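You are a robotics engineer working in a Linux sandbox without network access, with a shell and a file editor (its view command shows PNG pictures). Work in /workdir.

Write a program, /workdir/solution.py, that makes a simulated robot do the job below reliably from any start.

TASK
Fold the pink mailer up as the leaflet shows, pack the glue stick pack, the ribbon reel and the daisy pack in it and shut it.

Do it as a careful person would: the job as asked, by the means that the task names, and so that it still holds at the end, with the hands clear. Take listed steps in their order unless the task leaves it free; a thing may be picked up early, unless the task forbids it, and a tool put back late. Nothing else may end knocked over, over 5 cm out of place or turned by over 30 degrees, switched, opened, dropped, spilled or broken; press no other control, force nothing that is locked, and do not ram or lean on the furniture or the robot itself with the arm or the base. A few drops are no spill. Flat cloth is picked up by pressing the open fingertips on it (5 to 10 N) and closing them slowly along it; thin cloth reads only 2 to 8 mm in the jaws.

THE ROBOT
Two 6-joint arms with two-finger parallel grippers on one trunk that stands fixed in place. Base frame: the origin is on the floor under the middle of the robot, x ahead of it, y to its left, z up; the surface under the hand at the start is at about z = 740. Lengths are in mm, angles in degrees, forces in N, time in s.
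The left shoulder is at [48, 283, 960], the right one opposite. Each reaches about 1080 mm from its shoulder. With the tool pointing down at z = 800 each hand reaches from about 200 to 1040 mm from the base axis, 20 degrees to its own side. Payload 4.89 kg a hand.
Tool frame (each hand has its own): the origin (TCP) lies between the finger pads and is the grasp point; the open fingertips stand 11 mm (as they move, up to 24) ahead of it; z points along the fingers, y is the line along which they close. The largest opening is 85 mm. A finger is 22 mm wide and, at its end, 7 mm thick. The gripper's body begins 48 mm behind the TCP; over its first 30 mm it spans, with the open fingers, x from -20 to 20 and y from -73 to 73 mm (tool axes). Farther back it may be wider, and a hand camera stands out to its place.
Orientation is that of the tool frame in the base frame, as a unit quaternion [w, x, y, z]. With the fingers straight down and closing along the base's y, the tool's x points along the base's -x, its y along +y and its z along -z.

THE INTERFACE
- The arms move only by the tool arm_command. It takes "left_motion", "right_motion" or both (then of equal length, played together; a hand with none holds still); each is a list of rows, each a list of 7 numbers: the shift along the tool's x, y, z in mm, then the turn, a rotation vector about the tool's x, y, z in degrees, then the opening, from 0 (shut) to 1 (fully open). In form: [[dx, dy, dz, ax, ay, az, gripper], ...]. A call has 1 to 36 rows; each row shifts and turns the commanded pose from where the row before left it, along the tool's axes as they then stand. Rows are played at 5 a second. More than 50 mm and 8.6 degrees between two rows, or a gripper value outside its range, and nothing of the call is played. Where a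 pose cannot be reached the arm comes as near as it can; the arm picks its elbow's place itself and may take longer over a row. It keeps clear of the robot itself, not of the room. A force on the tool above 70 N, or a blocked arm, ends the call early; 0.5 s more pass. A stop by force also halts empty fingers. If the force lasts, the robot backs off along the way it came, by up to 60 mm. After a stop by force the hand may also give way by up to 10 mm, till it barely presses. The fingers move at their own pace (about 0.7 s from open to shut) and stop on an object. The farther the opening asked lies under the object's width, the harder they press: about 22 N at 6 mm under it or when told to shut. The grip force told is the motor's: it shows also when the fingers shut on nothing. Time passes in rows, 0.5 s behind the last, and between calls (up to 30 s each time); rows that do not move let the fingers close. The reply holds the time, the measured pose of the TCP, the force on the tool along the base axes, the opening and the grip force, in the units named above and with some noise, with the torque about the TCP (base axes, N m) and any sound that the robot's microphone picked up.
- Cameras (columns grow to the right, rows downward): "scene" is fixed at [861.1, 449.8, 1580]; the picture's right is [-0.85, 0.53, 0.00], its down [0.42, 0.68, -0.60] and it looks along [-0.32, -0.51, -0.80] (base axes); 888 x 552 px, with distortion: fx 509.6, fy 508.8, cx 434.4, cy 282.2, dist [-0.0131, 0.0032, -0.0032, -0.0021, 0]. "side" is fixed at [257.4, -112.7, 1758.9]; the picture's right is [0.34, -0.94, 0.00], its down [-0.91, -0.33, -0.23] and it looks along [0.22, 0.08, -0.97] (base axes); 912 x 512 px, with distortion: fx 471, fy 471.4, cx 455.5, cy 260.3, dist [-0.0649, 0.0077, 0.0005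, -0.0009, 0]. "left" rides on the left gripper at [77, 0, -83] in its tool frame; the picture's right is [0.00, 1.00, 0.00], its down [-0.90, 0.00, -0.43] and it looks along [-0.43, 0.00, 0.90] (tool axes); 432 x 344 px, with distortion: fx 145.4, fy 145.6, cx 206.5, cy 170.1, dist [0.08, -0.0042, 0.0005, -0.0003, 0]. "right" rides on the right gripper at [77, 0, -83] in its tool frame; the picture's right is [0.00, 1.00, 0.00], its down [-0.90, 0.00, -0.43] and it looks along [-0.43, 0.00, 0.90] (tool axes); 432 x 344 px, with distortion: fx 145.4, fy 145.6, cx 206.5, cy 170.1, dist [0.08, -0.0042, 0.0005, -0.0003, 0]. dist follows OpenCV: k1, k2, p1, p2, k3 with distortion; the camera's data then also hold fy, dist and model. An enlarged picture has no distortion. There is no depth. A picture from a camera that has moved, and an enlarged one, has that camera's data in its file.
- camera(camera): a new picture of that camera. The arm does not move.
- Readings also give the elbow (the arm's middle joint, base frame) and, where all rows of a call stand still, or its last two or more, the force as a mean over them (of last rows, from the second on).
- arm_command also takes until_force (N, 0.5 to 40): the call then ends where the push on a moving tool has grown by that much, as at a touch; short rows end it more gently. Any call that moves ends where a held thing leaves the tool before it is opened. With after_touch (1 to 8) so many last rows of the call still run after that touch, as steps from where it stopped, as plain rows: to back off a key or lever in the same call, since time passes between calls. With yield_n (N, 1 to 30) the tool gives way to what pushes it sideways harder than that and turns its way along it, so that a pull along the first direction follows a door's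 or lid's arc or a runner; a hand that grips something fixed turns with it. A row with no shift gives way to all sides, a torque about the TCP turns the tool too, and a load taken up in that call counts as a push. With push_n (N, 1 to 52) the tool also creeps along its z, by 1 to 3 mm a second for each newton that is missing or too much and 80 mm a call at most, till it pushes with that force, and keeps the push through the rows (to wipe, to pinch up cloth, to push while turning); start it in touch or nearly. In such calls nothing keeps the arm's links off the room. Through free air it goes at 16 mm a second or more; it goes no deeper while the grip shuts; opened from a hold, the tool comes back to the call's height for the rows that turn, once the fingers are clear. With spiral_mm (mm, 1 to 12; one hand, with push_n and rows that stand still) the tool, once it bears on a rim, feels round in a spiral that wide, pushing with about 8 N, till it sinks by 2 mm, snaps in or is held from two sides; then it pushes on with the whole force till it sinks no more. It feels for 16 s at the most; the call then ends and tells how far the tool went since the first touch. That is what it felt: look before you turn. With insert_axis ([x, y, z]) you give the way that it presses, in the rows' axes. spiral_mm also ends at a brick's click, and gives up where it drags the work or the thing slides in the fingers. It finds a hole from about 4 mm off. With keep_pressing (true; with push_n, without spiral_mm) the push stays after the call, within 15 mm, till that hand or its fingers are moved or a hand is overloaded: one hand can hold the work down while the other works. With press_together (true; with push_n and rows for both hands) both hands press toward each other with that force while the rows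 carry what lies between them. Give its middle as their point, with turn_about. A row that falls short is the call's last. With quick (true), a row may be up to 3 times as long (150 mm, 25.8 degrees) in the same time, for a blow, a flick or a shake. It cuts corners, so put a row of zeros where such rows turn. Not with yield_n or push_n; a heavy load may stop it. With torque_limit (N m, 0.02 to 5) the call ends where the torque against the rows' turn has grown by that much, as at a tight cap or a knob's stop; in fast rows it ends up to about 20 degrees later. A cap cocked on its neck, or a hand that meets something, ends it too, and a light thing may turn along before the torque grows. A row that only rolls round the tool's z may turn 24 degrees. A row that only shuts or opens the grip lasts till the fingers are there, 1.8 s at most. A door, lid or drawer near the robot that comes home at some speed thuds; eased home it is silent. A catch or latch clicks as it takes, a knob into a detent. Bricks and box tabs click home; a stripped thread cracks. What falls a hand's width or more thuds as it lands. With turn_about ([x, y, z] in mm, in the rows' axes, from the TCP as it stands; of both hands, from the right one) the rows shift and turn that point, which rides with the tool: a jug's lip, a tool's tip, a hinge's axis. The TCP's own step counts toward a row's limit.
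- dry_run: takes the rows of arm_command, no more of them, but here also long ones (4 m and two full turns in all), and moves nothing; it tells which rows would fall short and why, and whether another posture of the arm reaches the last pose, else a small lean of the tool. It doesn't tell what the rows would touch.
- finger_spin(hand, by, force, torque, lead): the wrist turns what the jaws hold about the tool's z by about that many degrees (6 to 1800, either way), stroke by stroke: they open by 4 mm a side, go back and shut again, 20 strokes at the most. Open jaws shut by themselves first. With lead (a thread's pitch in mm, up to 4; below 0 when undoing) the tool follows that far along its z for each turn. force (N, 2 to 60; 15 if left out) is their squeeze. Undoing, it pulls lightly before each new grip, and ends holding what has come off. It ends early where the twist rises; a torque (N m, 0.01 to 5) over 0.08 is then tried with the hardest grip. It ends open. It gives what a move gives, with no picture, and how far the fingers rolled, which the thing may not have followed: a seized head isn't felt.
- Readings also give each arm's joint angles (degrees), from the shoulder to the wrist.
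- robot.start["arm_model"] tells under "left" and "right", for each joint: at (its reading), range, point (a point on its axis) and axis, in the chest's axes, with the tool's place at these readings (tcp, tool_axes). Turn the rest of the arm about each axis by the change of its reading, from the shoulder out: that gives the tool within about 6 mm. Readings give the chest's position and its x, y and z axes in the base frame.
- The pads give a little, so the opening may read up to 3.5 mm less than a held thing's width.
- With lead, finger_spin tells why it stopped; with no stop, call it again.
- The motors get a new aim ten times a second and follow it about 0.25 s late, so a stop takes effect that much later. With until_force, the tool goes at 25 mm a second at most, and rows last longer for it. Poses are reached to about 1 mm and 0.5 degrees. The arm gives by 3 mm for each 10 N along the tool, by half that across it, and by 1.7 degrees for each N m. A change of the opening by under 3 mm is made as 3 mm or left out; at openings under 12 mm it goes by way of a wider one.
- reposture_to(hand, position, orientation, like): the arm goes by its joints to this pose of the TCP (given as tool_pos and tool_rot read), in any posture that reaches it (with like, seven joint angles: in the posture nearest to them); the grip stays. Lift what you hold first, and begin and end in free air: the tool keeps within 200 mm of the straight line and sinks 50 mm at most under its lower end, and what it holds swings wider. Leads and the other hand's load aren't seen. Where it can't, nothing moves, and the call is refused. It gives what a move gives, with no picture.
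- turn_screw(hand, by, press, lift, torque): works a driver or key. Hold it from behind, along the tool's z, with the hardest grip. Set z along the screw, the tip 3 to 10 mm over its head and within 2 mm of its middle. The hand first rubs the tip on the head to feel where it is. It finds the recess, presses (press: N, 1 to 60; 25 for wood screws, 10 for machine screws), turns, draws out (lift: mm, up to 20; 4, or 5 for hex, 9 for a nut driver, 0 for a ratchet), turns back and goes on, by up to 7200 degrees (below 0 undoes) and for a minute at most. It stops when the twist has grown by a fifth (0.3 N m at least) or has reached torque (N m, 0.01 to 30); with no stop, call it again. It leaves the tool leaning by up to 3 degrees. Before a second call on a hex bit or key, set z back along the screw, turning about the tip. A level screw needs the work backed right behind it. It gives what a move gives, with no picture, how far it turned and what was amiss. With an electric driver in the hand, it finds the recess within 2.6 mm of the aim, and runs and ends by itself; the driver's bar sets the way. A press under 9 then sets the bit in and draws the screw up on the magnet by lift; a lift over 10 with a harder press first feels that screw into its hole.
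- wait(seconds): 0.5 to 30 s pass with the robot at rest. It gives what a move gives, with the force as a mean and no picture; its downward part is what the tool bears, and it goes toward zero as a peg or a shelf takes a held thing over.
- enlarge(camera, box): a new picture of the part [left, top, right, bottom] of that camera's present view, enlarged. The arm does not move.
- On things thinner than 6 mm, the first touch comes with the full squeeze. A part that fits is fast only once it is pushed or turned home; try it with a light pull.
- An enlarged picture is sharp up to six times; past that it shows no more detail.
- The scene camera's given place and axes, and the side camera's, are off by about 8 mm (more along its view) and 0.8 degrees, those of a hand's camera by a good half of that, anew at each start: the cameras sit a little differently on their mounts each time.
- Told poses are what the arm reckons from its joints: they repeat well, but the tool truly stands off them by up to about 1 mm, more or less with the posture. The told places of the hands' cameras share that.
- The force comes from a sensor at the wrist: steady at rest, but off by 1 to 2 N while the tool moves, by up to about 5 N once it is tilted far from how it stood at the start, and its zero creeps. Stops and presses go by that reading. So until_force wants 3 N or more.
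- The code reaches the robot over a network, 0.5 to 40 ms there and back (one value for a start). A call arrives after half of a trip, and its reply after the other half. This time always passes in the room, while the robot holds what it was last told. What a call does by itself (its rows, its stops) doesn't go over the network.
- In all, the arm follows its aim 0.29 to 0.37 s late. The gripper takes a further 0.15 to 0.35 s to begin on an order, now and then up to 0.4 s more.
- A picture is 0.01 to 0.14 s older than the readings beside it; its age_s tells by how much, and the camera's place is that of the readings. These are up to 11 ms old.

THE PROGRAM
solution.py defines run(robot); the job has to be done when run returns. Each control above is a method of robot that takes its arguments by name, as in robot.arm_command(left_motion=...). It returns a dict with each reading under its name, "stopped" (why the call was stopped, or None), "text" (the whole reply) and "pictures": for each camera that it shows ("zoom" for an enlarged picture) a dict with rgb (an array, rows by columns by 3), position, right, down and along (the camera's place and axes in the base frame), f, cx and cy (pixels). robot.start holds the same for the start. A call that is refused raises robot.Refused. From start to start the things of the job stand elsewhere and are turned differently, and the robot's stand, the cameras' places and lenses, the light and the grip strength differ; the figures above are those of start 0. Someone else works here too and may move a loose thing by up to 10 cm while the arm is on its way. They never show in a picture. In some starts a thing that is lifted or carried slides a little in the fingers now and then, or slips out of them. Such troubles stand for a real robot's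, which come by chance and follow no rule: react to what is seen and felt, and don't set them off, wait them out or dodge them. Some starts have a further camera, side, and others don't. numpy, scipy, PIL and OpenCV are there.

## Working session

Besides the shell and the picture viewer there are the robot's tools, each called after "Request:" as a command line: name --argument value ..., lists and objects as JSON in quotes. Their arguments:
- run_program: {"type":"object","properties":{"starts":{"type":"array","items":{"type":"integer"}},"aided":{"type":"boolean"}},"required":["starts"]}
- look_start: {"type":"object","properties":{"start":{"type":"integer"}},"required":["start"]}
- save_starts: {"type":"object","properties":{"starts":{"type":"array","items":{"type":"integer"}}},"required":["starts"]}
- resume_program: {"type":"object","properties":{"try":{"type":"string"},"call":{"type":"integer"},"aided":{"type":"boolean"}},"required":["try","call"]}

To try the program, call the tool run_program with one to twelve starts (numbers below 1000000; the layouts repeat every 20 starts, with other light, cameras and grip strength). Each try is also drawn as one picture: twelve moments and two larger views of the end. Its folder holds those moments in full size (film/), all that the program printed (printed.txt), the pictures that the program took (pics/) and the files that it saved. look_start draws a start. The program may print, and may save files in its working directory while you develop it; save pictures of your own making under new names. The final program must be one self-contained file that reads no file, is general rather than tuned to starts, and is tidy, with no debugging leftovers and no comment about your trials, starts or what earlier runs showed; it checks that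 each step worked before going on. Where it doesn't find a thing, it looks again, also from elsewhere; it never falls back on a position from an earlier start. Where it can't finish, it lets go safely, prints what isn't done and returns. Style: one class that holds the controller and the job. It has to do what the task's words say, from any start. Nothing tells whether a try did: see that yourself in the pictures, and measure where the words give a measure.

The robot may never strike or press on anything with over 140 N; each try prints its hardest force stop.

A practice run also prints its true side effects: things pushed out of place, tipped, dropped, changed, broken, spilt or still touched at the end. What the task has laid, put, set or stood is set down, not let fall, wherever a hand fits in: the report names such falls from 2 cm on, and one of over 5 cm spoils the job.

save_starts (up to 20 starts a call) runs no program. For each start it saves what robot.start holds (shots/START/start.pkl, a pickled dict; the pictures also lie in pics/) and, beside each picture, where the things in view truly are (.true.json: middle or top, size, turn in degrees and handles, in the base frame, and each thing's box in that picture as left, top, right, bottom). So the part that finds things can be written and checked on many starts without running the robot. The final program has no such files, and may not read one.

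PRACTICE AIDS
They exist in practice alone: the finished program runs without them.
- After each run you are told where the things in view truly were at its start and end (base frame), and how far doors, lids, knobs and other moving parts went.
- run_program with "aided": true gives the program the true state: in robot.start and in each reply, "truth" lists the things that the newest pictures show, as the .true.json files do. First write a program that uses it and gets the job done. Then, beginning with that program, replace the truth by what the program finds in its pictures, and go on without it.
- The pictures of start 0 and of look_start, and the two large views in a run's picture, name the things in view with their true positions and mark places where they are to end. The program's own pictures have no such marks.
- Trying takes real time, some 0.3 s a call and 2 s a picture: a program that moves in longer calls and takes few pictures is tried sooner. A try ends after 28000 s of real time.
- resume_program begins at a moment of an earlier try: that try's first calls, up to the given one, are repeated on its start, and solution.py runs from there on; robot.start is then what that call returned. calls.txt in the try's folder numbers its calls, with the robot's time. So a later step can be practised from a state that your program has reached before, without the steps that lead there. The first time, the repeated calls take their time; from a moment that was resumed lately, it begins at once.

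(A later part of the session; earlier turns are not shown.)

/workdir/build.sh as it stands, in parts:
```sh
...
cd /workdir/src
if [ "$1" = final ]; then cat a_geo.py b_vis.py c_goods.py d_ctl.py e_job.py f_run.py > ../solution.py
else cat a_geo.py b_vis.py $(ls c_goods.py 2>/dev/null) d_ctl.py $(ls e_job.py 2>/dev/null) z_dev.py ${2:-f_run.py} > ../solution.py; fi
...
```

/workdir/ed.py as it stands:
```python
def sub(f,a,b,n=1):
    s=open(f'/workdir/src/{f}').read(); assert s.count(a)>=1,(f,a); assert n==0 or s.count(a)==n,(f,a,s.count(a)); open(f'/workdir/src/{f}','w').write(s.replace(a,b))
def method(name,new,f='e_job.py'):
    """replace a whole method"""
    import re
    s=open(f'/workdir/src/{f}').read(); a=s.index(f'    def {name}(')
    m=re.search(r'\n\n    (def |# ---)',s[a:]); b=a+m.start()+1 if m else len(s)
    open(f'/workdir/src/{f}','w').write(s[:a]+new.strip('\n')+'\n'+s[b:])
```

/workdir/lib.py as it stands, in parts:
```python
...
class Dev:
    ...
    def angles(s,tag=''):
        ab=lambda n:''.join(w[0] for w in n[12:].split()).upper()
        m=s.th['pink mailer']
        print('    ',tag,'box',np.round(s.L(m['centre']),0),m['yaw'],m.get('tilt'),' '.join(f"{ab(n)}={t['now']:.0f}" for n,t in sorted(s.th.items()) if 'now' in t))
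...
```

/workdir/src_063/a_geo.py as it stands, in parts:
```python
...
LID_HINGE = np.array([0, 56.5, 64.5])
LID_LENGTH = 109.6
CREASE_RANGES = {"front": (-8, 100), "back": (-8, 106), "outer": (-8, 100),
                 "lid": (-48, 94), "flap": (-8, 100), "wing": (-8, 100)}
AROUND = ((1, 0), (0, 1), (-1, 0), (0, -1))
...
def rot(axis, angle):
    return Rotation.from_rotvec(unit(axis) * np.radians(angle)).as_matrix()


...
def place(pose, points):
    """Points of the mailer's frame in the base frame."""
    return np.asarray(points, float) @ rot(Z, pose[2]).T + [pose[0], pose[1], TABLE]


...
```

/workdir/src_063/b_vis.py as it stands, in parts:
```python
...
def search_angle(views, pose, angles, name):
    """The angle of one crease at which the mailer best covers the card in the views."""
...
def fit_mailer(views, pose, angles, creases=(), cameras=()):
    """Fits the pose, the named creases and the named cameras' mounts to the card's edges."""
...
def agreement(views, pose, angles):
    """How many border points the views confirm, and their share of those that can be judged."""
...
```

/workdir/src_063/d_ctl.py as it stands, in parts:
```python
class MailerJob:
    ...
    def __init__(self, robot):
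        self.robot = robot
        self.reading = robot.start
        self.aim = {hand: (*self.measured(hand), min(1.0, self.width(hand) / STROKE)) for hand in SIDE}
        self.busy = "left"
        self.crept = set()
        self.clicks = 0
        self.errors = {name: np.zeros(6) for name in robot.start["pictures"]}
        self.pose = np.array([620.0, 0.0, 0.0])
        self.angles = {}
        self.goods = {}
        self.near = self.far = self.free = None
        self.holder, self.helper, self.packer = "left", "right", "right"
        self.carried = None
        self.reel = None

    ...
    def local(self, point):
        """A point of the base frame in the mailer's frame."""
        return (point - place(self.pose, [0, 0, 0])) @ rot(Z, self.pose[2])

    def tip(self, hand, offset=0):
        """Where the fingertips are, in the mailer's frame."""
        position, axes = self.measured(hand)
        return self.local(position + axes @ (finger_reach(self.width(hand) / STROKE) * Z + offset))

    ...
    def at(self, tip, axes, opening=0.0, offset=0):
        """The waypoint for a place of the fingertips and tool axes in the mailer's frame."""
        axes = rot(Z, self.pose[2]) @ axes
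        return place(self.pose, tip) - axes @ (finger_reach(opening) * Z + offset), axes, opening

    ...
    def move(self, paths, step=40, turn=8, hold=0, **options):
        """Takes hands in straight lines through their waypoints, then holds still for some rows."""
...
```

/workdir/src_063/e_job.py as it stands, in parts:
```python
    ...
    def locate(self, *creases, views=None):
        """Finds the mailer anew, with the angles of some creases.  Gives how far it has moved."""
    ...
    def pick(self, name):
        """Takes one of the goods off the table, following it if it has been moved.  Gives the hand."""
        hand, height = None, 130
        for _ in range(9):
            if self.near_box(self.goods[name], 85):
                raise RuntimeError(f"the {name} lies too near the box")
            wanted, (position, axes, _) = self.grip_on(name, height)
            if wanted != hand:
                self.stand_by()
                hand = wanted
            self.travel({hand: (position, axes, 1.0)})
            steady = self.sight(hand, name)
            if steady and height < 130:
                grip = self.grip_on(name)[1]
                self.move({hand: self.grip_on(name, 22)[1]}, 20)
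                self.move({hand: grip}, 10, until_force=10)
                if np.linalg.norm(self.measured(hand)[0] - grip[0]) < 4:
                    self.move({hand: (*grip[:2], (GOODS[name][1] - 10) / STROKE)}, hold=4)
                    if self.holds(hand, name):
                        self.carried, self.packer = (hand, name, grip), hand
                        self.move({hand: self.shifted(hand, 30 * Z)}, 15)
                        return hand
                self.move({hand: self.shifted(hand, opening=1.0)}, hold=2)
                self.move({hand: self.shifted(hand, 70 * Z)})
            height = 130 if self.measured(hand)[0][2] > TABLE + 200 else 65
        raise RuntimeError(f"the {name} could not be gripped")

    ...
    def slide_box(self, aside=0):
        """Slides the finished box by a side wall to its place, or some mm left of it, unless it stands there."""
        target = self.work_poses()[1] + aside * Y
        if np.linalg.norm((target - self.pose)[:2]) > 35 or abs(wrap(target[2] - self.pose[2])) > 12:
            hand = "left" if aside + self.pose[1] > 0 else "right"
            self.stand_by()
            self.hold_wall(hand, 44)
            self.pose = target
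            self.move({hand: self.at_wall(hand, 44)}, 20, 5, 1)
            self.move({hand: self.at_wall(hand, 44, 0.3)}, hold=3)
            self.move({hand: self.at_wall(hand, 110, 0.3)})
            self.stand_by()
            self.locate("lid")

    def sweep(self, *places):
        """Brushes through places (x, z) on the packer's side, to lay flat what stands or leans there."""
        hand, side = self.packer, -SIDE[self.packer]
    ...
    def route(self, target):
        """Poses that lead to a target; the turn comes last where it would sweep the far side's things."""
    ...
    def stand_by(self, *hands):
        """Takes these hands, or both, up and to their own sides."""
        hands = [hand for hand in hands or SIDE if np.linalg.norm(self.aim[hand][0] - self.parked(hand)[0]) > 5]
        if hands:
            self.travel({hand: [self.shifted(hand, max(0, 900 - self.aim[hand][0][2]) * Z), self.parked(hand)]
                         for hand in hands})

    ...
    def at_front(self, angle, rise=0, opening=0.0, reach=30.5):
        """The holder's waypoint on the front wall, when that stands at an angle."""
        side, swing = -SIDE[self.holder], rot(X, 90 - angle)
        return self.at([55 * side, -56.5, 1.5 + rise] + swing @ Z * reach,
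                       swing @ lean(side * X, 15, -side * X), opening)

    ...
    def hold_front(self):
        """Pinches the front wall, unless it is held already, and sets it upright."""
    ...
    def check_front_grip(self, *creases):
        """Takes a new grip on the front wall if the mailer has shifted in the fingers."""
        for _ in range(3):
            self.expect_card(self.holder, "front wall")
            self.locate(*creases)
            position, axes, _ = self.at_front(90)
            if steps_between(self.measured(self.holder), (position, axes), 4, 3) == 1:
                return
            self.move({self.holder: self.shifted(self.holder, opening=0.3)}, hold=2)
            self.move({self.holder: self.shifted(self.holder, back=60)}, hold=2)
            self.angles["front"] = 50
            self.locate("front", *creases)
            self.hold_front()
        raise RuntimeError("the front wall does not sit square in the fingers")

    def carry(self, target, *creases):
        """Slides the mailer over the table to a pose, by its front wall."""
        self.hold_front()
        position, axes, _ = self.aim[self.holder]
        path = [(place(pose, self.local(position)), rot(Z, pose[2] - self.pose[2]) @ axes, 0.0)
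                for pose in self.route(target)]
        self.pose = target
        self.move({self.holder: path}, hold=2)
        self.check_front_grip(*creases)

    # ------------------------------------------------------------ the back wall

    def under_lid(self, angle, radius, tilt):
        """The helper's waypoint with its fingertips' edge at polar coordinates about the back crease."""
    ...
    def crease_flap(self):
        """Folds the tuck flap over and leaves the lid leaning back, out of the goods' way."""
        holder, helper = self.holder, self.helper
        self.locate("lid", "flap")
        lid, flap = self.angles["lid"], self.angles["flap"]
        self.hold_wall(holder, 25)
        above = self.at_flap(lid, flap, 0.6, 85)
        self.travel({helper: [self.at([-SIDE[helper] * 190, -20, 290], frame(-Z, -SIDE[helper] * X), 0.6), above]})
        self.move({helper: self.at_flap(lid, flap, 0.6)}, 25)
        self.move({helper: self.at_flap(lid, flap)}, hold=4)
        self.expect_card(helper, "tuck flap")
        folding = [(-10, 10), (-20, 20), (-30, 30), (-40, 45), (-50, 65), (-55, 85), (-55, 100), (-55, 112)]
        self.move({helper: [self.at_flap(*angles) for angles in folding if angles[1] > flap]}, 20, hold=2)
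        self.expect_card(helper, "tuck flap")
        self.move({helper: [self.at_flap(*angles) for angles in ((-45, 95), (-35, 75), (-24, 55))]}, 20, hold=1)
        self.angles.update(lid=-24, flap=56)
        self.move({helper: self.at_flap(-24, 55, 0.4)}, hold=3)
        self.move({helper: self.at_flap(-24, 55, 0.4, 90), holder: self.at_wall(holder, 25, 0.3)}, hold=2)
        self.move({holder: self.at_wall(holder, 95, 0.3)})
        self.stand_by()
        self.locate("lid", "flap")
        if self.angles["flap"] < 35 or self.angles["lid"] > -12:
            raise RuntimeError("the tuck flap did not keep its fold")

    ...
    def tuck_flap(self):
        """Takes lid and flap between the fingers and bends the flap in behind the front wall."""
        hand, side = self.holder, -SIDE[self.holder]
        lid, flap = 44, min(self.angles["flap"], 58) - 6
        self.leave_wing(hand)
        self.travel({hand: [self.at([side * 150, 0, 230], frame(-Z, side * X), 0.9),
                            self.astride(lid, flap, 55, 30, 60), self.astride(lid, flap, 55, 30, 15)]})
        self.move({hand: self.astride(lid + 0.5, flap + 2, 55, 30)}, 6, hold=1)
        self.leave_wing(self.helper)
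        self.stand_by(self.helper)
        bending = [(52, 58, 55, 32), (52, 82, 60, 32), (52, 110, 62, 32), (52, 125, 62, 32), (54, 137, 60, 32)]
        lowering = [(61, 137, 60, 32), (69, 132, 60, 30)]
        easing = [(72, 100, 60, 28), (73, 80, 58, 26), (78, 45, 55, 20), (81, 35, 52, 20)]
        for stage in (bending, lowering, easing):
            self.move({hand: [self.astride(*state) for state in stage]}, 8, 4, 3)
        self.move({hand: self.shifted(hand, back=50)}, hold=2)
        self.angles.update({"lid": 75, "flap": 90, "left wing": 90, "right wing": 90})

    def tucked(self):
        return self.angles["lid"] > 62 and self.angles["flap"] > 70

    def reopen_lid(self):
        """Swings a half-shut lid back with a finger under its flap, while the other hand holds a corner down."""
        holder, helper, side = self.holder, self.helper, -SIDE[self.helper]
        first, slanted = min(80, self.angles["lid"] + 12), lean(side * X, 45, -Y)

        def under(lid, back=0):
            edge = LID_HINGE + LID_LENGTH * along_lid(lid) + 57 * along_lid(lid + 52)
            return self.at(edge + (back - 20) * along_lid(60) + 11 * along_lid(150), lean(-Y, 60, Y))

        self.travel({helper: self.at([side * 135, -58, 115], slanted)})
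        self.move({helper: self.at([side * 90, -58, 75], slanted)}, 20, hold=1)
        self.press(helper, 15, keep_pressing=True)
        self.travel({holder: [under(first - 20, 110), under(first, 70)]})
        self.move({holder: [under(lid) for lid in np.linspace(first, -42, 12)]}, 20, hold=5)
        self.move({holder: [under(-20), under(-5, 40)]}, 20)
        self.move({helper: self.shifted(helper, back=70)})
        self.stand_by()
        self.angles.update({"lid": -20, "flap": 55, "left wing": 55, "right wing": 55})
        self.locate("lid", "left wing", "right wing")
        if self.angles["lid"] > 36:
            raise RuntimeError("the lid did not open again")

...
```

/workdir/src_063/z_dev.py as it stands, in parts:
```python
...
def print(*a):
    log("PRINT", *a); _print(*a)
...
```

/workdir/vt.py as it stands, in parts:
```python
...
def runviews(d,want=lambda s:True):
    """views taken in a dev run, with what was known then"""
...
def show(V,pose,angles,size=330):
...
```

```bash
cd /workdir; for d in runs/063_start*; do echo "== $d $(grep -E 'pinch_roll:118(8|9)' $d/log.txt | sed -E 's/.*\|[lr] //; s/ box.*//' | tr '\n' '|')"; done; cat src/b_vis.py
```

```text
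== runs/063_start240 88,-4,18 F2,-1,10 e3 w26.4|92,-4,17 F-5,-3,9 e4 w22.4|89,-5,16 F2,-0,7 e2 w25.6|93,-5,17 F-4,-1,7 e3 w20.3|89,-5,16 F1,0,6 e2 w24.8|94,-5,17 F-2,-2,8 e3 w17.3|89,-5,14 F1,1,3 w24.3|96,-5,15 w9.1|-88,-4,17 F3,-0,7 e3 w25.3|-95,-4,17 F7,-1,9 e3 w9.1|
== runs/063_start241 -88,-4,17 F5,0,7 e4 w24.7|-92,-4,19 F-6,-0,4 w17.3|-94,-4,18 F-3,1,13 e5 w9.1|88,-5,17 F1,-1,7 e3 w25.7|95,-5,18 F-3,-1,7 e4 w14.4|89,-5,14 w24.0|95,-5,14 F3,-1,-0 w9.1|
== runs/063_start242 88,-4,17 F-0,0,7 e3 w25.6|92,-5,17 F-7,-1,8 e4 w22.0|88,-5,14 w24.8|95,-5,16 F-1,-1,6 w9.2|-88,-5,17 F1,1,7 e3 w26.0|-92,-5,17 F7,-0,9 e4 w22.0|-88,-5,16 F1,0,5 w25.2|-93,-5,17 F8,-1,6 w16.0|-95,-5,17 F-4,-1,7 e3 w9.2|
== runs/063_start243 -88,-5,16 F0,-1,6 w25.8|-96,-5,16 F2,-1,8 e3 w9.2|88,-4,17 F-3,0,7 e3 w25.5|95,-5,16 F-7,-0,8 e3 w9.2|
== runs/063_start244 -88,-5,17 F0,1,5 e2 w25.5|-96,-5,17 F3,-1,9 e3 w9.2|87,-4,17 F-3,2,8 e3 w25.5|95,-4,16 F-6,-0,9 e3 w9.2|
== runs/063_start245 -88,-5,17 F1,-1,8 e3 w25.2|-96,-5,17 F5,-1,9 e3 w9.2|88,-5,17 F-1,-1,8 e3 w25.2|96,-5,17 F-5,-1,7 e3 w9.2|
== runs/063_start246 89,-4,17 F2,-2,8 e3 w25.7|96,-4,17 F-2,-1,8 e3 w9.2|-87,-5,17 F3,-1,9 e3 w25.1|-94,-4,17 F4,-1,9 e3 w9.2|
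== runs/063_start247 -88,-4,17 F-1,-0,7 e3 w25.2|-92,-5,17 F8,-2,8 e4 w21.2|-88,-4,15 w24.8|-96,-5,15 F1,-1,5 w9.2|87,-4,15 F-4,1,6 w25.6|94,-5,16 F-8,-0,7 e3 w14.8|88,-5,13 w24.0|95,-5,12 w9.2|
== runs/063_start248 88,-4,17 F-2,0,6 e3 w24.8|96,-4,18 F-3,-1,7 e4 w9.2|-88,-4,17 F3,0,7 e3 w25.2|-96,-4,17 F4,-1,9 e4 w9.2|
== runs/063_start249 89,-5,17 F3,0,8 e3 w25.5|92,-5,18 F-4,-1,8 e4 w20.9|88,-4,17 F1,0,5 e3 w24.7|95,-5,17 F-1,-1,6 e3 w9.1|-88,-4,16 F2,2,5 e2 w25.5|-96,-4,17 F4,0,7 e3 w9.1|
== runs/063_start250 -87,-4,17 F4,-1,6 e3 w25.1|-95,-4,17 F4,-2,9 e4 w9.2|87,-4,17 F-2,1,8 e3 w25.1|94,-5,18 F-6,-0,9 e4 w16.7|88,-5,14 w23.5|95,-5,15 F0,-0,3 w9.2|
== runs/063_start271 -88,-4,17 F-0,0,8 e3 w26.0|-93,-4,18 F6,-1,8 e4 w21.1|-88,-5,15 F-0,-0,3 w24.9|-96,-5,16 F-0,-1,5 w9.2|87,-4,17 F-1,-0,8 e4 w25.5|92,-4,18 F-7,-1,9 e4 w20.5|88,-4,15 F1,-0,4 w25.3|95,-5,15 F-2,-1,5 w9.2|


# ---------------------------------------------------------------- pictures

def make_view(name, picture, mount, error):
    """A picture with its camera, and maps that tell card (+1) from wood (-1)."""
    view = {key: np.asarray(picture[key], float) for key in ("position", "right", "down", "along")}
    view.update(name=name, mount=mount, error=error, rgb=np.asarray(picture["rgb"], np.float32),
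                focal=np.array([picture["f"], picture.get("fy", picture["f"])]),
                centre=np.array([picture["cx"], picture["cy"]]),
                dist=np.asarray(picture["dist"] if "dist" in picture else np.zeros(5), float))
    r, g, b = np.moveaxis(np.log(cv2.GaussianBlur(view["rgb"], (0, 0), 0.6) + 8), 2, 0)
    lit = r > np.log(70)
    view["blue"] = b - g
    view["pale"] = (lit & (b - g > -0.15) & ((r - g > 0.13) | (r > np.log(240)))).astype(np.float32)
    view["wood"] = (lit & (g - b > np.maximum(0.17, 0.55 * (r - g))) & (r - g > 0.05)).astype(np.float32)
    view["card"] = (lit & (b - g > -0.1) & (r - g > 0.12 - 2 * np.maximum(0, b - g))) - view["wood"]
    return view


def camera_of(view, error=None):
    """The camera's place and axes, corrected by a shift and a turn on its mount."""
    error = view["error"] if error is None else error
    turn = Rotation.from_rotvec(view["mount"] @ np.radians(error[3:])).as_matrix()
    return (view["position"] + view["mount"] @ error[:3],
            turn @ np.column_stack([view["right"], view["down"], view["along"]]))


def project(view, points, error=None):
    """Pixels of points of the base frame, and whether each lies before the lens."""
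    eye, axes = camera_of(view, error)
    local = (points - eye) @ axes
    x, y = np.moveaxis(local[..., :2] / np.maximum(local[..., 2:], 10), -1, 0)
    r2 = x * x + y * y
    ahead = (local[..., 2] > 10) & (r2 < 4)
    shrink = np.sqrt(4 / np.maximum(r2, 4))
    x, y, r2 = x * shrink, y * shrink, np.minimum(r2, 4)
    k1, k2, p1, p2, k3 = view["dist"]
    radial = 1 + r2 * (k1 + r2 * (k2 + r2 * k3))
    bent = np.stack([x * radial + 2 * p1 * x * y + p2 * (r2 + 2 * x * x),
                     y * radial + p1 * (r2 + 2 * y * y) + 2 * p2 * x * y], -1)
    return bent * view["focal"] + view["centre"], ahead


def sample(image, pixels):
    """Values of an image at a two-dimensional array of pixels; zero outside it."""
    return cv2.remap(image, pixels.astype(np.float32), None, cv2.INTER_LINEAR)


def grid(xs, ys, height):
    """Level points at a height over the table, in rows along x and columns along y."""
    return np.stack([*np.meshgrid(xs, ys, indexing="ij"), np.full((len(xs), len(ys)), TABLE + height)], -1)


def from_above(view, key, points):
    """One of a view's maps as it looks on a level grid."""
    pixels, ahead = project(view, points)
    return sample(view[key], np.where(ahead[..., None], pixels, -9))


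def facing(view, pose, rims, error=None):
    """The rims of the card's faces that are turned to the camera, in the base frame."""
    points, faces = place(pose, rims[0]), rims[2] @ rot(Z, pose[2]).T
    toward = np.sum((view["position"] - points) * faces, 1, keepdims=True)
    return points + 1.5 * faces * np.tanh(toward / 10)


def silhouette(view, pose, rims):
    """Mask of the pixels that the mailer would cover."""
    mask = np.zeros(view["blue"].shape, np.uint8)
    pixels, _ = project(view, facing(view, pose, rims))
    for panel in np.split(np.round(pixels * 8).astype(np.int32), PANEL_ENDS):
        cv2.fillPoly(mask, [panel], 1, shift=3)
    return cv2.morphologyEx(mask, cv2.MORPH_CLOSE, np.ones((3, 3), np.uint8)).astype(np.float32)


def contour(view, pose, rims):
    """Which rim points lie on the silhouette's border: indices, pixels, normals, pixels per mm."""
    points, turn = facing(view, pose, rims), rot(Z, pose[2])
    pixels, ahead = project(view, points)
    tangent = project(view, points + np.cross(rims[2], rims[1]) @ turn.T)[0] - pixels
    normals = tangent[:, ::-1] * [1, -1] / (np.linalg.norm(tangent, axis=1, keepdims=True) + 1e-9)
    outward = project(view, points + rims[1] @ turn.T)[0] - pixels
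    normals *= np.sign(np.sum(normals * outward, 1, keepdims=True))
    cover = sample(silhouette(view, pose, rims), pixels[:, None] + normals[:, None] * np.c_[[-3, 2.5, 5]])
    index = np.flatnonzero(ahead & (cover[:, 0] > 0.9) & (cover[:, 1:].max(1) < 0.1))
    scale = view["focal"][0] / ((points[index] - view["position"]) @ view["along"])
    return index, pixels[index], normals[index], scale


def card_edges(view, pose, rims, reach):
    """Steps from card to wood within some mm of the border: indices, pixels, normals, pixels per mm."""
    index, pixels, normals, scale = contour(view, pose, rims)
    if not len(index):
        return index, pixels, normals, scale
    steps = np.arange(-20, 20.1, 0.5)
    line = pixels[:, None] + normals[:, None] * steps[:, None]
    blue, pale, wood = (sample(view[key], line) for key in ("blue", "pale", "wood"))
    inside, outside = np.roll(blue, 4, 1), np.roll(blue, -4, 1)
    level = blue - (inside + outside) / 2
    after = np.roll(level, -1, 1)
    crossing = ((level >= 0) & (after < 0) & (inside - outside > 0.12) & (np.roll(pale, 5, 1) > 0.7)
                & (np.roll(wood, -6, 1) > 0.7) & (abs(steps) <= np.clip(reach * scale, 1.5, 16)[:, None]))
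    best = np.argmin(np.where(crossing, abs(steps), 99), 1)
    rows = np.flatnonzero(crossing.any(1))
    a, b = level[rows, best[rows]], after[rows, best[rows]]
    found = pixels[rows] + normals[rows] * (steps[best[rows]] + 0.5 * a / (a - b))[:, None]
    return index[rows], found, normals[rows], scale[rows]


def search_mailer(views, pose, angles, span, turn):
    """The pose, within some mm and degrees of a guess, that best covers the card in the views."""
    rims = mailer_rims(angles)
    for step, turn_step in ((20, 10), (6, 3)):
        shifts = np.arange(-(span // step), span // step + 1) * step
        offsets = grid(shifts, shifts, -TABLE).reshape(-1, 1, 3)
        yaws = pose[2] + np.arange(-(turn // turn_step), turn // turn_step + 1) * turn_step
        scores = np.zeros((len(yaws), len(offsets)))
        for view in views:
            index = contour(view, pose, rims)[0][::2] if angles else FLAT_BORDER
            card = cv2.GaussianBlur(view["card"], (0, 0), 1.5)
            for i, yaw in enumerate(yaws if len(index) else []):
                for way in (-1, 1):
                    points = place([*pose[:2], yaw], rims[0][index] + way * (step / 2 + 3) * rims[1][index])
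                    pixels, ahead = project(view, points + offsets)
                    scores[i] -= way * np.sum(sample(card, pixels) * ahead, 1)
        i, j = np.unravel_index(np.argmax(scores - 0.01 * np.linalg.norm(offsets[:, 0], axis=1)), scores.shape)
        pose, span, turn = np.array([*(pose[:2] + offsets[j, 0, :2]), yaws[i]]), 18, 9
    return pose


def search_angle(views, pose, angles, name):
    """The angle of one crease at which the mailer best covers the card in the views."""
    def cover(angle):
        rims = mailer_rims({**angles, name: angle})
        return sum(np.sum(silhouette(view, pose, rims) * view["card"]) for view in views)
    low, high = CREASE_RANGES[name.split()[-1]]
    return max(range(low + 8, high - 2, 8), key=lambda angle: cover(angle) - abs(angle - angles.get(name, 0)))


def fit_mailer(views, pose, angles, creases=(), cameras=()):
    """Fits the pose, the named creases and the named cameras' mounts to the card's edges."""
    guess = np.r_[pose, [angles.get(name, 0) for name in creases], np.zeros(6 * len(cameras))]
    mounts = [[4.5] * 3 + [0.45] * 3 if name in SIDE else [9] * 3 + [0.8] * 3 for name in cameras]
    spread = np.r_[20, 20, 8, [12] * len(creases), np.ravel(mounts)]
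    bounds = np.tile([-np.inf, np.inf], (len(guess), 1))
    for i, name in enumerate(creases):
        bounds[3 + i] = CREASE_RANGES[name.split()[-1]]

    def unpack(x):
        errors = dict(zip(cameras, x[3 + len(creases):].reshape(-1, 6)))
        return x[:3], {**angles, **dict(zip(creases, x[3:]))}, errors

    def residuals(x):
        at, folds, errors = unpack(x)
        rims = mailer_rims(folds) if creases else start_rims
        parts = [0.5 * (x - guess) / spread]
        for view, (index, found, normals, _) in zip(views, edges):
            pixels, _ = project(view, facing(view, at, [r[index] for r in rims]), errors.get(view["name"]))
            parts.append(0.7 * np.sum((pixels - found) * normals, 1))
        return np.concatenate(parts)

    x = guess
    for reach in (18, 9, 4):
        start_rims = mailer_rims(unpack(x)[1])
        edges = [card_edges(view, x[:3], start_rims, reach) for view in views]
        x = least_squares(residuals, np.clip(x, bounds[:, 0] + 1, bounds[:, 1] - 1), bounds=bounds.T,
                          loss="cauchy", f_scale=reach / 6, x_scale=spread, max_nfev=12).x
        for view in views:
            view["error"] = unpack(x)[2].get(view["name"], view["error"])
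    return unpack(x)[:2]


def agreement(views, pose, angles):
    """How many border points the views confirm, and their share of those that can be judged."""
    rims, confirmed, denied = mailer_rims(angles), 0, 0
    for view in views:
        index, pixels, normals, scale = contour(view, pose, rims)
        if len(index):
            offsets = normals * (2.5 + 3 * scale)[:, None]
            pairs = np.stack([pixels - offsets, pixels + offsets])
            (inside, outside), colours = sample(view["card"], pairs), np.log(sample(view["rgb"], pairs) + 8)
            confirmed += np.sum((inside > 0.5) & (outside < -0.5))
            alike = (np.ptp(colours[0] - colours[1], axis=1) < 0.1) & (colours[..., 0].min(0) > np.log(128))
            more_card = (np.minimum(inside, outside) > 0.5) & alike
            denied += np.sum((inside < -0.5) | more_card)
    return confirmed, confirmed / max(1, confirmed + denied)


def flat_border():
    """Indices of rim points on the flat blank's outer border."""
    points, outward, _ = mailer_rims({})
    polygons = [np.float32(panel[3]) for panel in PANELS.values()]
    return np.flatnonzero([all(cv2.pointPolygonTest(polygon, tuple(p), False) < 0 for polygon in polygons)
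                           for p in (points + 10 * outward)[:, :2]])[::3]


FLAT_BORDER = flat_border()
```

```bash
cd /workdir; cat vt.py; grep -n "LOC check_front_grip" runs/063_start248/log.txt | cut -c1-200; grep -n -B2 -A3 "LOC check_front_grip.*0.81" runs/063_start248/log.txt | cut -c1-200; grep -n -E "pinch_roll" runs/063_start240/log.txt | head -8 | cut -c1-140
```

```text
import sys,glob,json,pickle,time,os
for f in('a_geo','b_vis','c_goods'):
    if os.path.exists(f'/workdir/src/{f}.py'): exec(open(f'/workdir/src/{f}.py').read())
np.set_printoptions(suppress=True,precision=1,linewidth=200)
def truth(d):
    T={}
    for f in glob.glob(d+'/pics/*.true.json'):
        t=json.load(open(f)); t=t if isinstance(t,list) else t.get('things',t)
        for x in t: T[x['name']]=x
    return T
def loadview(p,name):
    c=json.load(open(p+'.json')); c['rgb']=cv2.imread(p+'.png')[...,::-1].copy()
    mount=np.eye(3)
    if name in SIDE:
        C=np.column_stack([c['right'],c['down'],c['along']]); a=np.arctan2(.43,.9)
        mount=C@np.array([[0,1,0],[-np.cos(a),0,-np.sin(a)],[-np.sin(a),0,np.cos(a)]])
    return make_view(name,c,mount,np.zeros(6))
SH=sorted(glob.glob('/workdir/shots/*'),key=lambda s:int(s.split('/')[-1]))
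def draw(v,pose,angles,k=2):
    im=cv2.resize(v['rgb'][...,::-1].astype('u1'),None,fx=k,fy=k,interpolation=cv2.INTER_CUBIC); rims=mailer_rims(angles)
    for p in contour(v,pose,rims)[1]: cv2.circle(im,tuple(int(q) for q in (p+.5)*k),1,(255,0,0),-1)
    for p in card_edges(v,pose,rims,4)[1]: cv2.circle(im,tuple(int(q) for q in (p+.5)*k),1,(0,160,0),-1)
    return im
def runviews(d,want=lambda s:True):
    """views taken in a dev run, with what was known then"""
    S=pickle.load(open(d+'/shots.pkl','rb')); F=sorted(glob.glob(d+'/pics/*.png')); F=[f for f in F if 'zoom' not in f]
    first=[f for f in F if '/000_' in f]; rest=[f for f in F if '/000_' not in f]; out=[]
    for s in S:
        f=[x for x in first if x.endswith(s['name']+'.png')][0] if s['n']==0 else rest.pop(0)
        assert f.endswith(s['name']+'.png'),(f,s['name'])
        if not want(s): continue
        c=json.load(open(f[:-4]+'.json')); c['rgb']=cv2.imread(f)[...,::-1].copy()
        v=make_view(s['name'],c,s['mount'],s['error']); v['shot']=s; v['file']=f; out.append(v)
    return out
def R_(p): return sorted(glob.glob(f'/workdir/runs/{p}'))
NAMES={'pink mailer front wall':'front','pink mailer back wall':'back','pink mailer lid':'lid','pink mailer tuck flap':'flap'}
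for h in SIDE:
    for a,b in(('front ear','front ear'),('back ear','back ear'),('outer wall','outer'),('wall top','top'),('inner wall','inner'),('lid wing','wing')): NAMES[f'pink mailer {h} {a}']=f'{h} {b}'
def true_state(T):
    m=T['pink mailer']; return np.array([*m['centre'][:2],m['yaw']]),{NAMES[n]:t['now'] for n,t in T.items() if n in NAMES}
def groups(d):
    G=[]
    for v in runviews(d):
        s=v['shot']
        if G and G[-1][-1]['shot']['where']==s['where'] and s['name'] not in [x['name'] for x in G[-1]] and s['n']-G[-1][-1]['shot']['n']<=1: G[-1].append(v)
        else: G.append([v])
    return G
def show(V,pose,angles,size=330):
    out=[]; rims=mailer_rims(angles)
    for v in V:
        im=v['rgb'][...,::-1].astype('u1').copy(); P,ah=project(v,place(pose,rims[0])); H,W=im.shape[:2]
        P=P[ah&(P>0).all(1)&(P<[W,H]).all(1)]
        if len(P)<5: out.append(np.zeros((size,size,3),'u1')); continue
        c=(P.min(0)+P.max(0))/2; k=size/((P.max(0)-P.min(0)).max()+24); M=np.array([[k,0,size/2-k*c[0]],[0,k,size/2-k*c[1]]])
        im=cv2.warpAffine(im,M,(size,size),flags=cv2.INTER_CUBIC)
        index,pixels,normals,scale=contour(v,pose,rims)
        if len(index):
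            off=normals*(2.5+3*scale)[:,None]; i,o=sample(v['card'],np.stack([pixels-off,pixels+off]))
            for p,a,b in zip(pixels,i,o):
                col=(0,170,0) if a>.5 and b<-.5 else (0,0,255) if a<-.5 else (255,0,0) if b>.5 else (0,0,0)
                cv2.circle(im,tuple(int(x) for x in M@[*p,1]),2 if col[0] or col[2] else 1,col,-1)
        cv2.putText(im,f"{v['shot']['n']} {v['name']}",(3,14),0,.5,(0,255,255),1); out.append(im)
    return np.hstack(out+[np.zeros((size,size,3),'u1')]*(4-len(out)))
78:  LOC check_front_grip:1033 moved 4.5 pose [603.2  88.6 179.4] agree 669 0.99 {'back': -1}  box 2,-0,2,1d 1s
103:  LOC check_front_grip:1033 moved 2.9 pose [603.9  86.6 178.2] agree 540 0.98 {'back': 87}  box 3,-1,4,-0d,t1 1s
105:  LOC check_front_grip:1033 moved 4.7 pose [599.4  -4.1 -90.4] agree 652 0.98 {'back': 87}  box -0,-0,3,0d,t1 1s
108:  LOC check_front_grip:1040 moved 19.9 pose [615.8  -5.4 -92.4] agree 477 0.81 {'front': 52, 'back': 84}  box -2,4,1,-2d 2s
113:  LOC check_front_grip:1033 moved 4.9 pose [618.4  -3.4 -93.2] agree 653 0.98 {'back': 85}  box -0,-0,2,0d 1s
116:  LOC check_front_grip:1040 moved 27.4 pose [639.9  -5.4 -96.6] agree 624 0.97 {'front': 49, 'back': 85}  box -0,-1,1,1d 2s
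121:  LOC check_front_grip:1033 moved 2.0 pose [640.5  -6.1 -97.2] agree 612 0.97 {'back': 84}  box -1,0,2,0d 1s
106-[120] check_front_grip:1037 |l -59,-59,32 w25.9 box 1,20,3,-3d,t1 FW=54
107-[121] check_front_grip:1038 |l -74,-59,90 w25.9 box -0,21,1,-4d BW=86 FW=51
108:  LOC check_front_grip:1040 moved 19.9 pose [615.8  -5.4 -92.4] agree 477 0.81 {'front': 52, 'back': 84}  box -2,4,1,-2d 2s
109-[126] hold_front:1017 |l -54,-106,64 w37.9 box -2,4,1,-2d
110-[127] hold_front:1018 |l -55,-75,25 w37.9 box -2,4,1,-2d
111-[128] hold_front:1019 |l -54,-74,27 F0,3,2 e2 w3.1 box -3,3,2,-1d
103:[121] pinch_roll:1187 |r 82,-4,47 F4,-1,8 e2 w37.6 box 0,1,2,1d RIW=26
104:[122] pinch_roll:1187 |r 85,-4,41 F4,-0,7 e3 w30.4 box 1,1,2,1d RIW=37
105:[123] pinch_roll:1187 |r 88,-4,36 F3,-1,6 e3 w25.3 box 1,1,2,-0d RIW=50
106:[124] pinch_roll:1187 |r 91,-4,33 F2,-1,7 e2 w20.3 box 1,1,2,1d RIW=60
107:[125] pinch_roll:1188 |r 88,-4,18 F2,-1,10 e3 w26.4 box 1,1,2,-0d
108:[126] pinch_roll:1189 |r 92,-4,17 F-5,-3,9 e4 w22.4 box 3,1,2,-0d RBE=89 RFE=89 RIW=74 RWT=90
109:[127] pinch_roll:1193 |r 75,-5,36 w52.0 box 2,1,3,-0d,t1 RIW=49 RWT=78
110:[128] pinch_roll:1193 |r 75,-4,48 w51.5 box 2,1,4,1d,t1 RIW=45 RWT=72
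```

```bash
cd /workdir; sed -n '100,122p' runs/063_start248/log.txt | cut -c1-170; grep -c "check_front_grip:10.. |" runs/0{49,56,63}_start*/log.txt | grep -v ":0"; cat > t7.py <<'E'
exec(open('/workdir/vt.py').read())
for run,lo,hi in (('063_start246',164,169),('056_start251',256,261)):
    V=runviews('/workdir/runs/'+run,lambda s:lo<s['n']<hi); s=V[0]['shot']; pose,angles=s['pose'],s['angles']
    searched=dict(angles)
    for n in('lid','flap'): searched[n]=search_angle(V,pose,searched,n)
    rows=[]
    for a in(angles,searched):
        f=fit_mailer(V,pose,a,('lid','flap')); g=agreement(V,*f); print(run,{k:round(a.get(k,0)) for k in('lid','flap')},{k:round(f[1][k]) for k in('lid','flap')},g,g[0]*g[1]**3); rows.append(show(V,*f))
    cv2.imwrite(f'/workdir/m_{run}.png',np.vstack(rows))
E
timeout 200 python3 t7.py; python3 -c "
import cv2,numpy as np
cv2.imwrite('/workdir/m.png',np.vstack([cv2.imread('/workdir/m_063_start246.png'),cv2.imread('/workdir/m_056_start251.png')]))"
```

```text
[108] crease_back:1103 |r -0,137,50 box 4,-1,3,-0d,t1 BW=94 L=0 LBE=-30 RBE=-30 TF=-2
[109] crease_back:1105 |l -56,-56,33 w2.9 |r -1,186,86 box 4,1,3,-0d,t1 BW=88 FW=89
[110] stand_by:935 |r 141,464,237 box 4,1,4,-0d,t1
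  LOC check_front_grip:1033 moved 2.9 pose [603.9  86.6 178.2] agree 540 0.98 {'back': 87}  box 3,-1,4,-0d,t1 1s
[115] carry:1051 |l -55,-58,32 w3.1 box 4,-1,3,0d,t1
  LOC check_front_grip:1033 moved 4.7 pose [599.4  -4.1 -90.4] agree 652 0.98 {'back': 87}  box -0,-0,3,0d,t1 1s
[120] check_front_grip:1037 |l -59,-59,32 w25.9 box 1,20,3,-3d,t1 FW=54
[121] check_front_grip:1038 |l -74,-59,90 w25.9 box -0,21,1,-4d BW=86 FW=51
  LOC check_front_grip:1040 moved 19.9 pose [615.8  -5.4 -92.4] agree 477 0.81 {'front': 52, 'back': 84}  box -2,4,1,-2d 2s
[126] hold_front:1017 |l -54,-106,64 w37.9 box -2,4,1,-2d
[127] hold_front:1018 |l -55,-75,25 w37.9 box -2,4,1,-2d
[128] hold_front:1019 |l -54,-74,27 F0,3,2 e2 w3.1 box -3,3,2,-1d
[129] hold_front:1021 |l -55,-55,35 F1,1,6 e4 w3.1 box -2,2,1,-1d FW=89
  LOC check_front_grip:1033 moved 4.9 pose [618.4  -3.4 -93.2] agree 653 0.98 {'back': 85}  box -0,-0,2,0d 1s
[134] check_front_grip:1037 |l -52,-59,36 e3 w25.9 box 0,21,2,-3d FW=54
[135] check_front_grip:1038 |l -67,-60,90 w25.9 box 0,21,1,-3d FW=51
  LOC check_front_grip:1040 moved 27.4 pose [639.9  -5.4 -96.6] agree 624 0.97 {'front': 49, 'back': 85}  box -0,-1,1,1d 2s
[140] hold_front:1017 |l -55,-110,62 w37.9 box -0,-1,1,1d
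[141] hold_front:1018 |l -54,-76,24 w37.9 box -0,-1,1,1d
[142] hold_front:1019 |l -55,-76,24 w2.9 box -0,-1,2,1d FW=49
[143] hold_front:1021 |l -55,-56,32 w2.9 box -1,1,2,-0d FW=89
  LOC check_front_grip:1033 moved 2.0 pose [640.5  -6.1 -97.2] agree 612 0.97 {'back': 84}  box -1,0,2,0d 1s
[148] fold_ears:1133 |r 151,139,67 e2 box -0,1,2,0d
runs/056_start229/log.txt:2
runs/056_start238/log.txt:2
runs/063_start248/log.txt:4
runs/063_start249/log.txt:2
063_start246 {'lid': 0, 'flap': 0} {'lid': 1, 'flap': 1} (np.int64(583), np.float64(0.9732888146911519)) 537.5189155242462
063_start246 {'lid': 0, 'flap': 56} {'lid': -2, 'flap': 100} (np.int64(633), np.float64(0.9576399394856279)) 555.9176484720314
056_start251 {'lid': -25, 'flap': 70} {'lid': -24, 'flap': 92} (np.int64(559), np.float64(0.9588336192109777)) 492.7669447497506
056_start251 {'lid': -24, 'flap': 64} {'lid': -25, 'flap': 74} (np.int64(559), np.float64(0.9347826086956522)) 456.60817169392624
```

View /workdir/m.png

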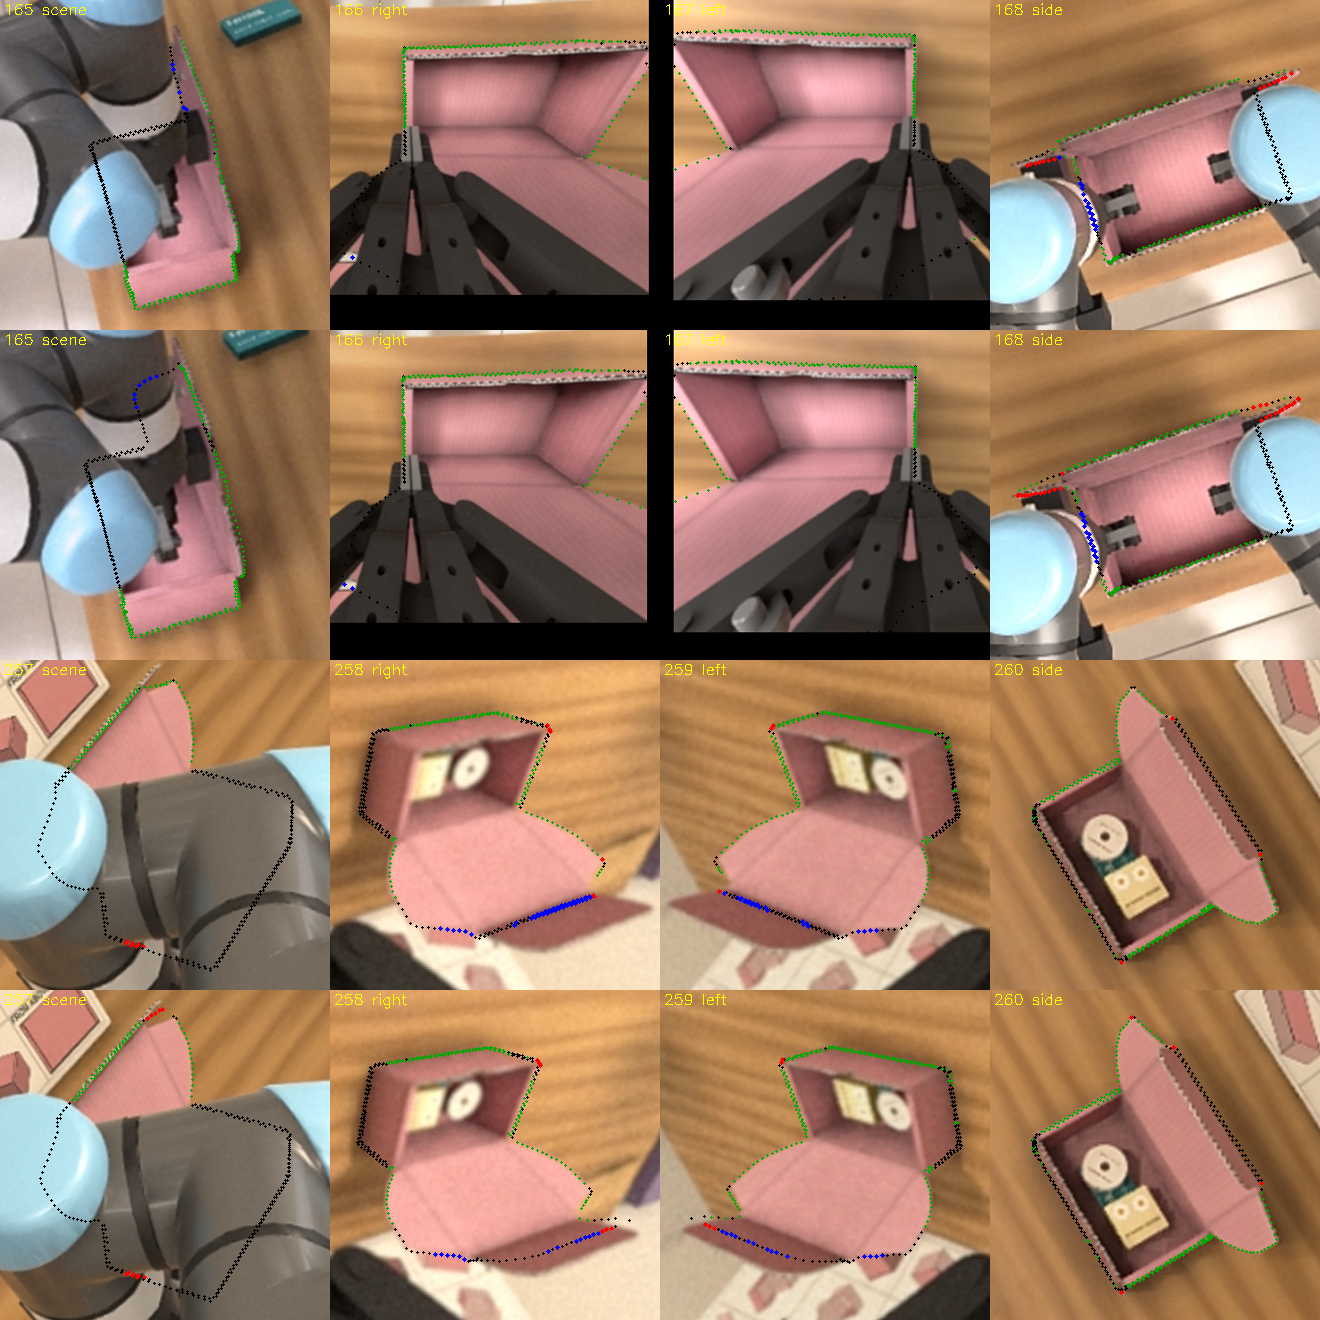

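```bash
cd /workdir; python3 - <<'E'
exec(open('/workdir/ed.py').read())
sub('e_job.py','''        self.locate("lid", "flap")
        lid, flap = self.angles["lid"], self.angles["flap"]
''','''        self.locate("lid")
        lid, flap = self.angles["lid"], min(self.angles.get("flap", 0), FLAP_AT_REST)
''')
sub('e_job.py','self.angles.update(lid=-24, flap=56)','self.angles.update(lid=-24, flap=FLAP_AT_REST)')
sub('e_job.py','''        self.locate("lid", "flap")
        if self.angles["flap"] < 35 or self.angles["lid"] > -12:
            raise RuntimeError("the tuck flap did not keep its fold")
''','''        self.locate("lid")
        if self.angles["lid"] > -12:
            raise RuntimeError("the lid does not stay open")
''')
sub('e_job.py','''        self.stand_by()
        self.locate("lid", "flap")
        if not self.tucked():
''','''        self.stand_by()
        self.locate("lid")
        if not self.tucked():
''')
sub('e_job.py','lid, flap = 44, min(self.angles["flap"], 58) - 6','lid, flap = 44, FLAP_AT_REST - 5')
sub('e_job.py','{"lid": -20, "flap": 55,','{"lid": -20, "flap": FLAP_AT_REST,')
sub('a_geo.py','LID_LENGTH = 109.6\n','LID_LENGTH = 109.6\nFLAP_AT_REST = 56.0                        # the angle that the folded tuck flap springs back to\n')
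sub('e_job.py','return self.at([55 * side, -56.5, 1.5 + rise]','return self.at([self.front_grip * side, -56.5, 1.5 + rise]')
sub('e_job.py','''            self.locate(*creases)
            position, axes, _ = self.at_front(90)
''','''            self.locate(*creases)
            self.front_grip = np.clip(abs(self.tip(self.holder)[0]), 47, 63)
            position, axes, _ = self.at_front(90)
''')
sub('d_ctl.py','''        self.carried = None
''','''        self.front_grip = 55.0
        self.carried = None
''')
method('carry','''    def carry(self, target, *creases):
        """Slides the mailer over the table to a pose, by its front wall."""
        self.hold_front()
        for _ in range(2):
            position, axes, _ = self.aim[self.holder]
            path = [(place(pose, self.local(position)), rot(Z, pose[2] - self.pose[2]) @ axes, 0.0)
                    for pose in self.route(target)]
            self.pose = target
            self.move({self.holder: path}, hold=2)
            self.check_front_grip(*creases)
            if np.linalg.norm((self.pose - target)[:2]) < 15:
                return
''')
E
python3 mkres.py 063_start240 124 'h = "right"; at = partial(j.beside_wall, h); j.aim[h] = at(103, 31, 0, 0.22); j.aim["left"] = j.at_front(90)
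j.move({h: at(103, 14, 0, 0.36)}, 9, hold=2)
j.move({h: j.at_wall(h, 15)}, hold=3)
j.move({h: j.at_wall(h, 21)}, hold=2)
j.move({h: j.at_wall(h, 21)}, hold=2)'
```

```text
1561 solution.py
```

Request:
resume_program --try "063_start240" --call 124 --aided true

```text
start 240: the program ran to its end; ended at 269 s after 4 calls; force stops 0; side effects: kit box front is still touched; kit box right side is still touched; kit box right inner is still touched; picture: runs/064_start240/film.png
truly, at the start (base frame, mm): pink mailer middle [522.0, 48.0, 741.0], turned -111.0 degrees; glue stick pack middle [682.0, 316.0, 748.0], turned -34.0 degrees; pink mailer inside top [526.0, 47.0, 743.0], turned -111.0 degrees; ribbon reel middle [593.0, -388.0, 749.0], turned 111.0 degrees; daisy pack middle [443.0, -309.0, 749.0], turned 139.0 degrees; pink mailer left inner wall middle [594.0, 234.0, 741.0], turned to 0.0 degrees (shut 90.0, open 0.0); pink mailer left wall top middle [582.0, 202.0, 741.0], turned to 0.0 degrees (shut 90.0, open 0.0); pink mailer left back ear middle [646.0, 128.0, 741.0], turned to 0.0 degrees (shut 90.0, open 0.0); pink mailer left outer wall middle [569.0, 169.0, 741.0], turned to -0.0 degrees (shut 90.0, open 0.0); pink mailer left lid wing middle [725.0, 87.0, 741.0], turned to 0.0 degrees (shut 90.0, open 0.0); pink mailer left front ear middle [485.0, 191.0, 741.0], turned to -0.0 degrees (shut 90.0, open 0.0); pink mailer back wall middle [604.0, 16.0, 741.0], turned to -0.0 degrees (shut 90.0, open 0.0); pink mailer right lid wing middle [645.0, -118.0, 741.0], turned to 0.0 degrees (shut 90.0, open 0.0); pink mailer lid middle [685.0, -15.0, 741.0], turned to -0.0 degrees (shut 90.0, open 0.0); pink mailer front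 wall middle [440.0, 80.0, 741.0], turned to 0.0 degrees (shut 90.0, open 0.0); pink mailer right back ear middle [559.0, -95.0, 741.0], turned to 0.0 degrees (shut 90.0, open 0.0)
truly, at the end (base frame, mm): pink mailer middle [597.0, -2.0, 744.0], turned -90.0 degrees; glue stick pack middle [722.0, 342.0, 748.0], turned -34.0 degrees; pink mailer inside top [601.0, -2.0, 745.0], turned -90.0 degrees; ribbon reel middle [587.0, -456.0, 749.0], turned 112.0 degrees; daisy pack middle [443.0, -309.0, 749.0], turned 139.0 degrees; pink mailer right inner wall middle [597.0, -94.0, 779.0], turned to 110.9 degrees (shut 90.0, open 0.0); pink mailer right outer wall middle [597.0, -100.0, 776.0], turned to 90.0 degrees (shut 90.0, open 0.0); pink mailer right wall top middle [597.0, -97.0, 809.0], turned to 69.2 degrees (shut 90.0, open 0.0); pink mailer right front ear middle [565.0, -97.0, 775.0], turned to 89.6 degrees (shut 90.0, open 0.0); pink mailer right back ear middle [631.0, -97.0, 776.0], turned to 89.6 degrees (shut 90.0, open 0.0); pink mailer left front ear middle [540.0, 118.0, 773.0], turned to -0.0 degrees (shut 90.0, open 0.0); pink mailer front wall middle [540.0, -2.0, 775.0], turned to 89.3 degrees (shut 90.0, open 0.0); pink mailer left outer wall middle [596.0, 128.0, 743.0], turned to 0.6 degrees (shut 90.0, open 0.0); pink mailer right lid wing middle [662.0, -111.0, 862.0], turned to 0.0 degrees (shut 90.0, open 0.0); pink mailer back wall middle [656.0, -2.0, 775.0], turned to 86.1 degrees (shut 90.0, open 0.0); pink mailer left wall top middle [596.0, 163.0, 743.0], turned to 0.1 degrees (shut 90.0, open 0.0)
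truly, parts that move: pink mailer left inner wall turns from 90 (shut) to 0 (open) degrees: 0 at the start, 0 to 0 on the way, -0 at the end; pink mailer left wall top turns from 90 (shut) to 0 (open) degrees: 0 at the start, 0 to 0.1 on the way, 0.1 at the end; pink mailer left back ear turns from 90 (shut) to 0 (open) degrees: 0 at the start, -55.8 to 0.2 on the way, -27.3 at the end; pink mailer left outer wall turns from 90 (shut) to 0 (open) degrees: -0 at the start, -0.2 to 1.1 on the way, 0.6 at the end; pink mailer left lid wing turns from 90 (shut) to 0 (open) degrees: 0 at the start, 0 to 0.1 on the way, 0.1 at the end; pink mailer left front ear turns from 90 (shut) to 0 (open) degrees: -0 at the start, -0 to -0 on the way, -0 at the end; pink mailer back wall turns from 90 (shut) to 0 (open) degrees: -0 at the start, -0.2 to 155.3 on the way, 86.1 at the end; pink mailer right lid wing turns from 90 (shut) to 0 (open) degrees: 0 at the start, 0 to 0 on the way, 0 at the end
```

```bash
cd /workdir; cat runs/064_start240/log.txt | cut -c1-200 | head -70
```

```text
[1]  |r 85,-5,15 F3,-0,3 w32.0 box 1,1,2,-0d BW=86 FW=89 RBE=90 RFE=90 RIW=57 ROW=90 RWT=98
[2]  |r 96,-4,16 w9.1 box 1,1,2,-0d RIW=111 RWT=69
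[3]  |r 96,-5,19 F3,1,-3 e3 w9.1 box 1,1,4,-0d,t1
[4]  |r 96,-5,19 F2,1,-3 e3 w9.1 box 1,1,4,-0d,t1
```

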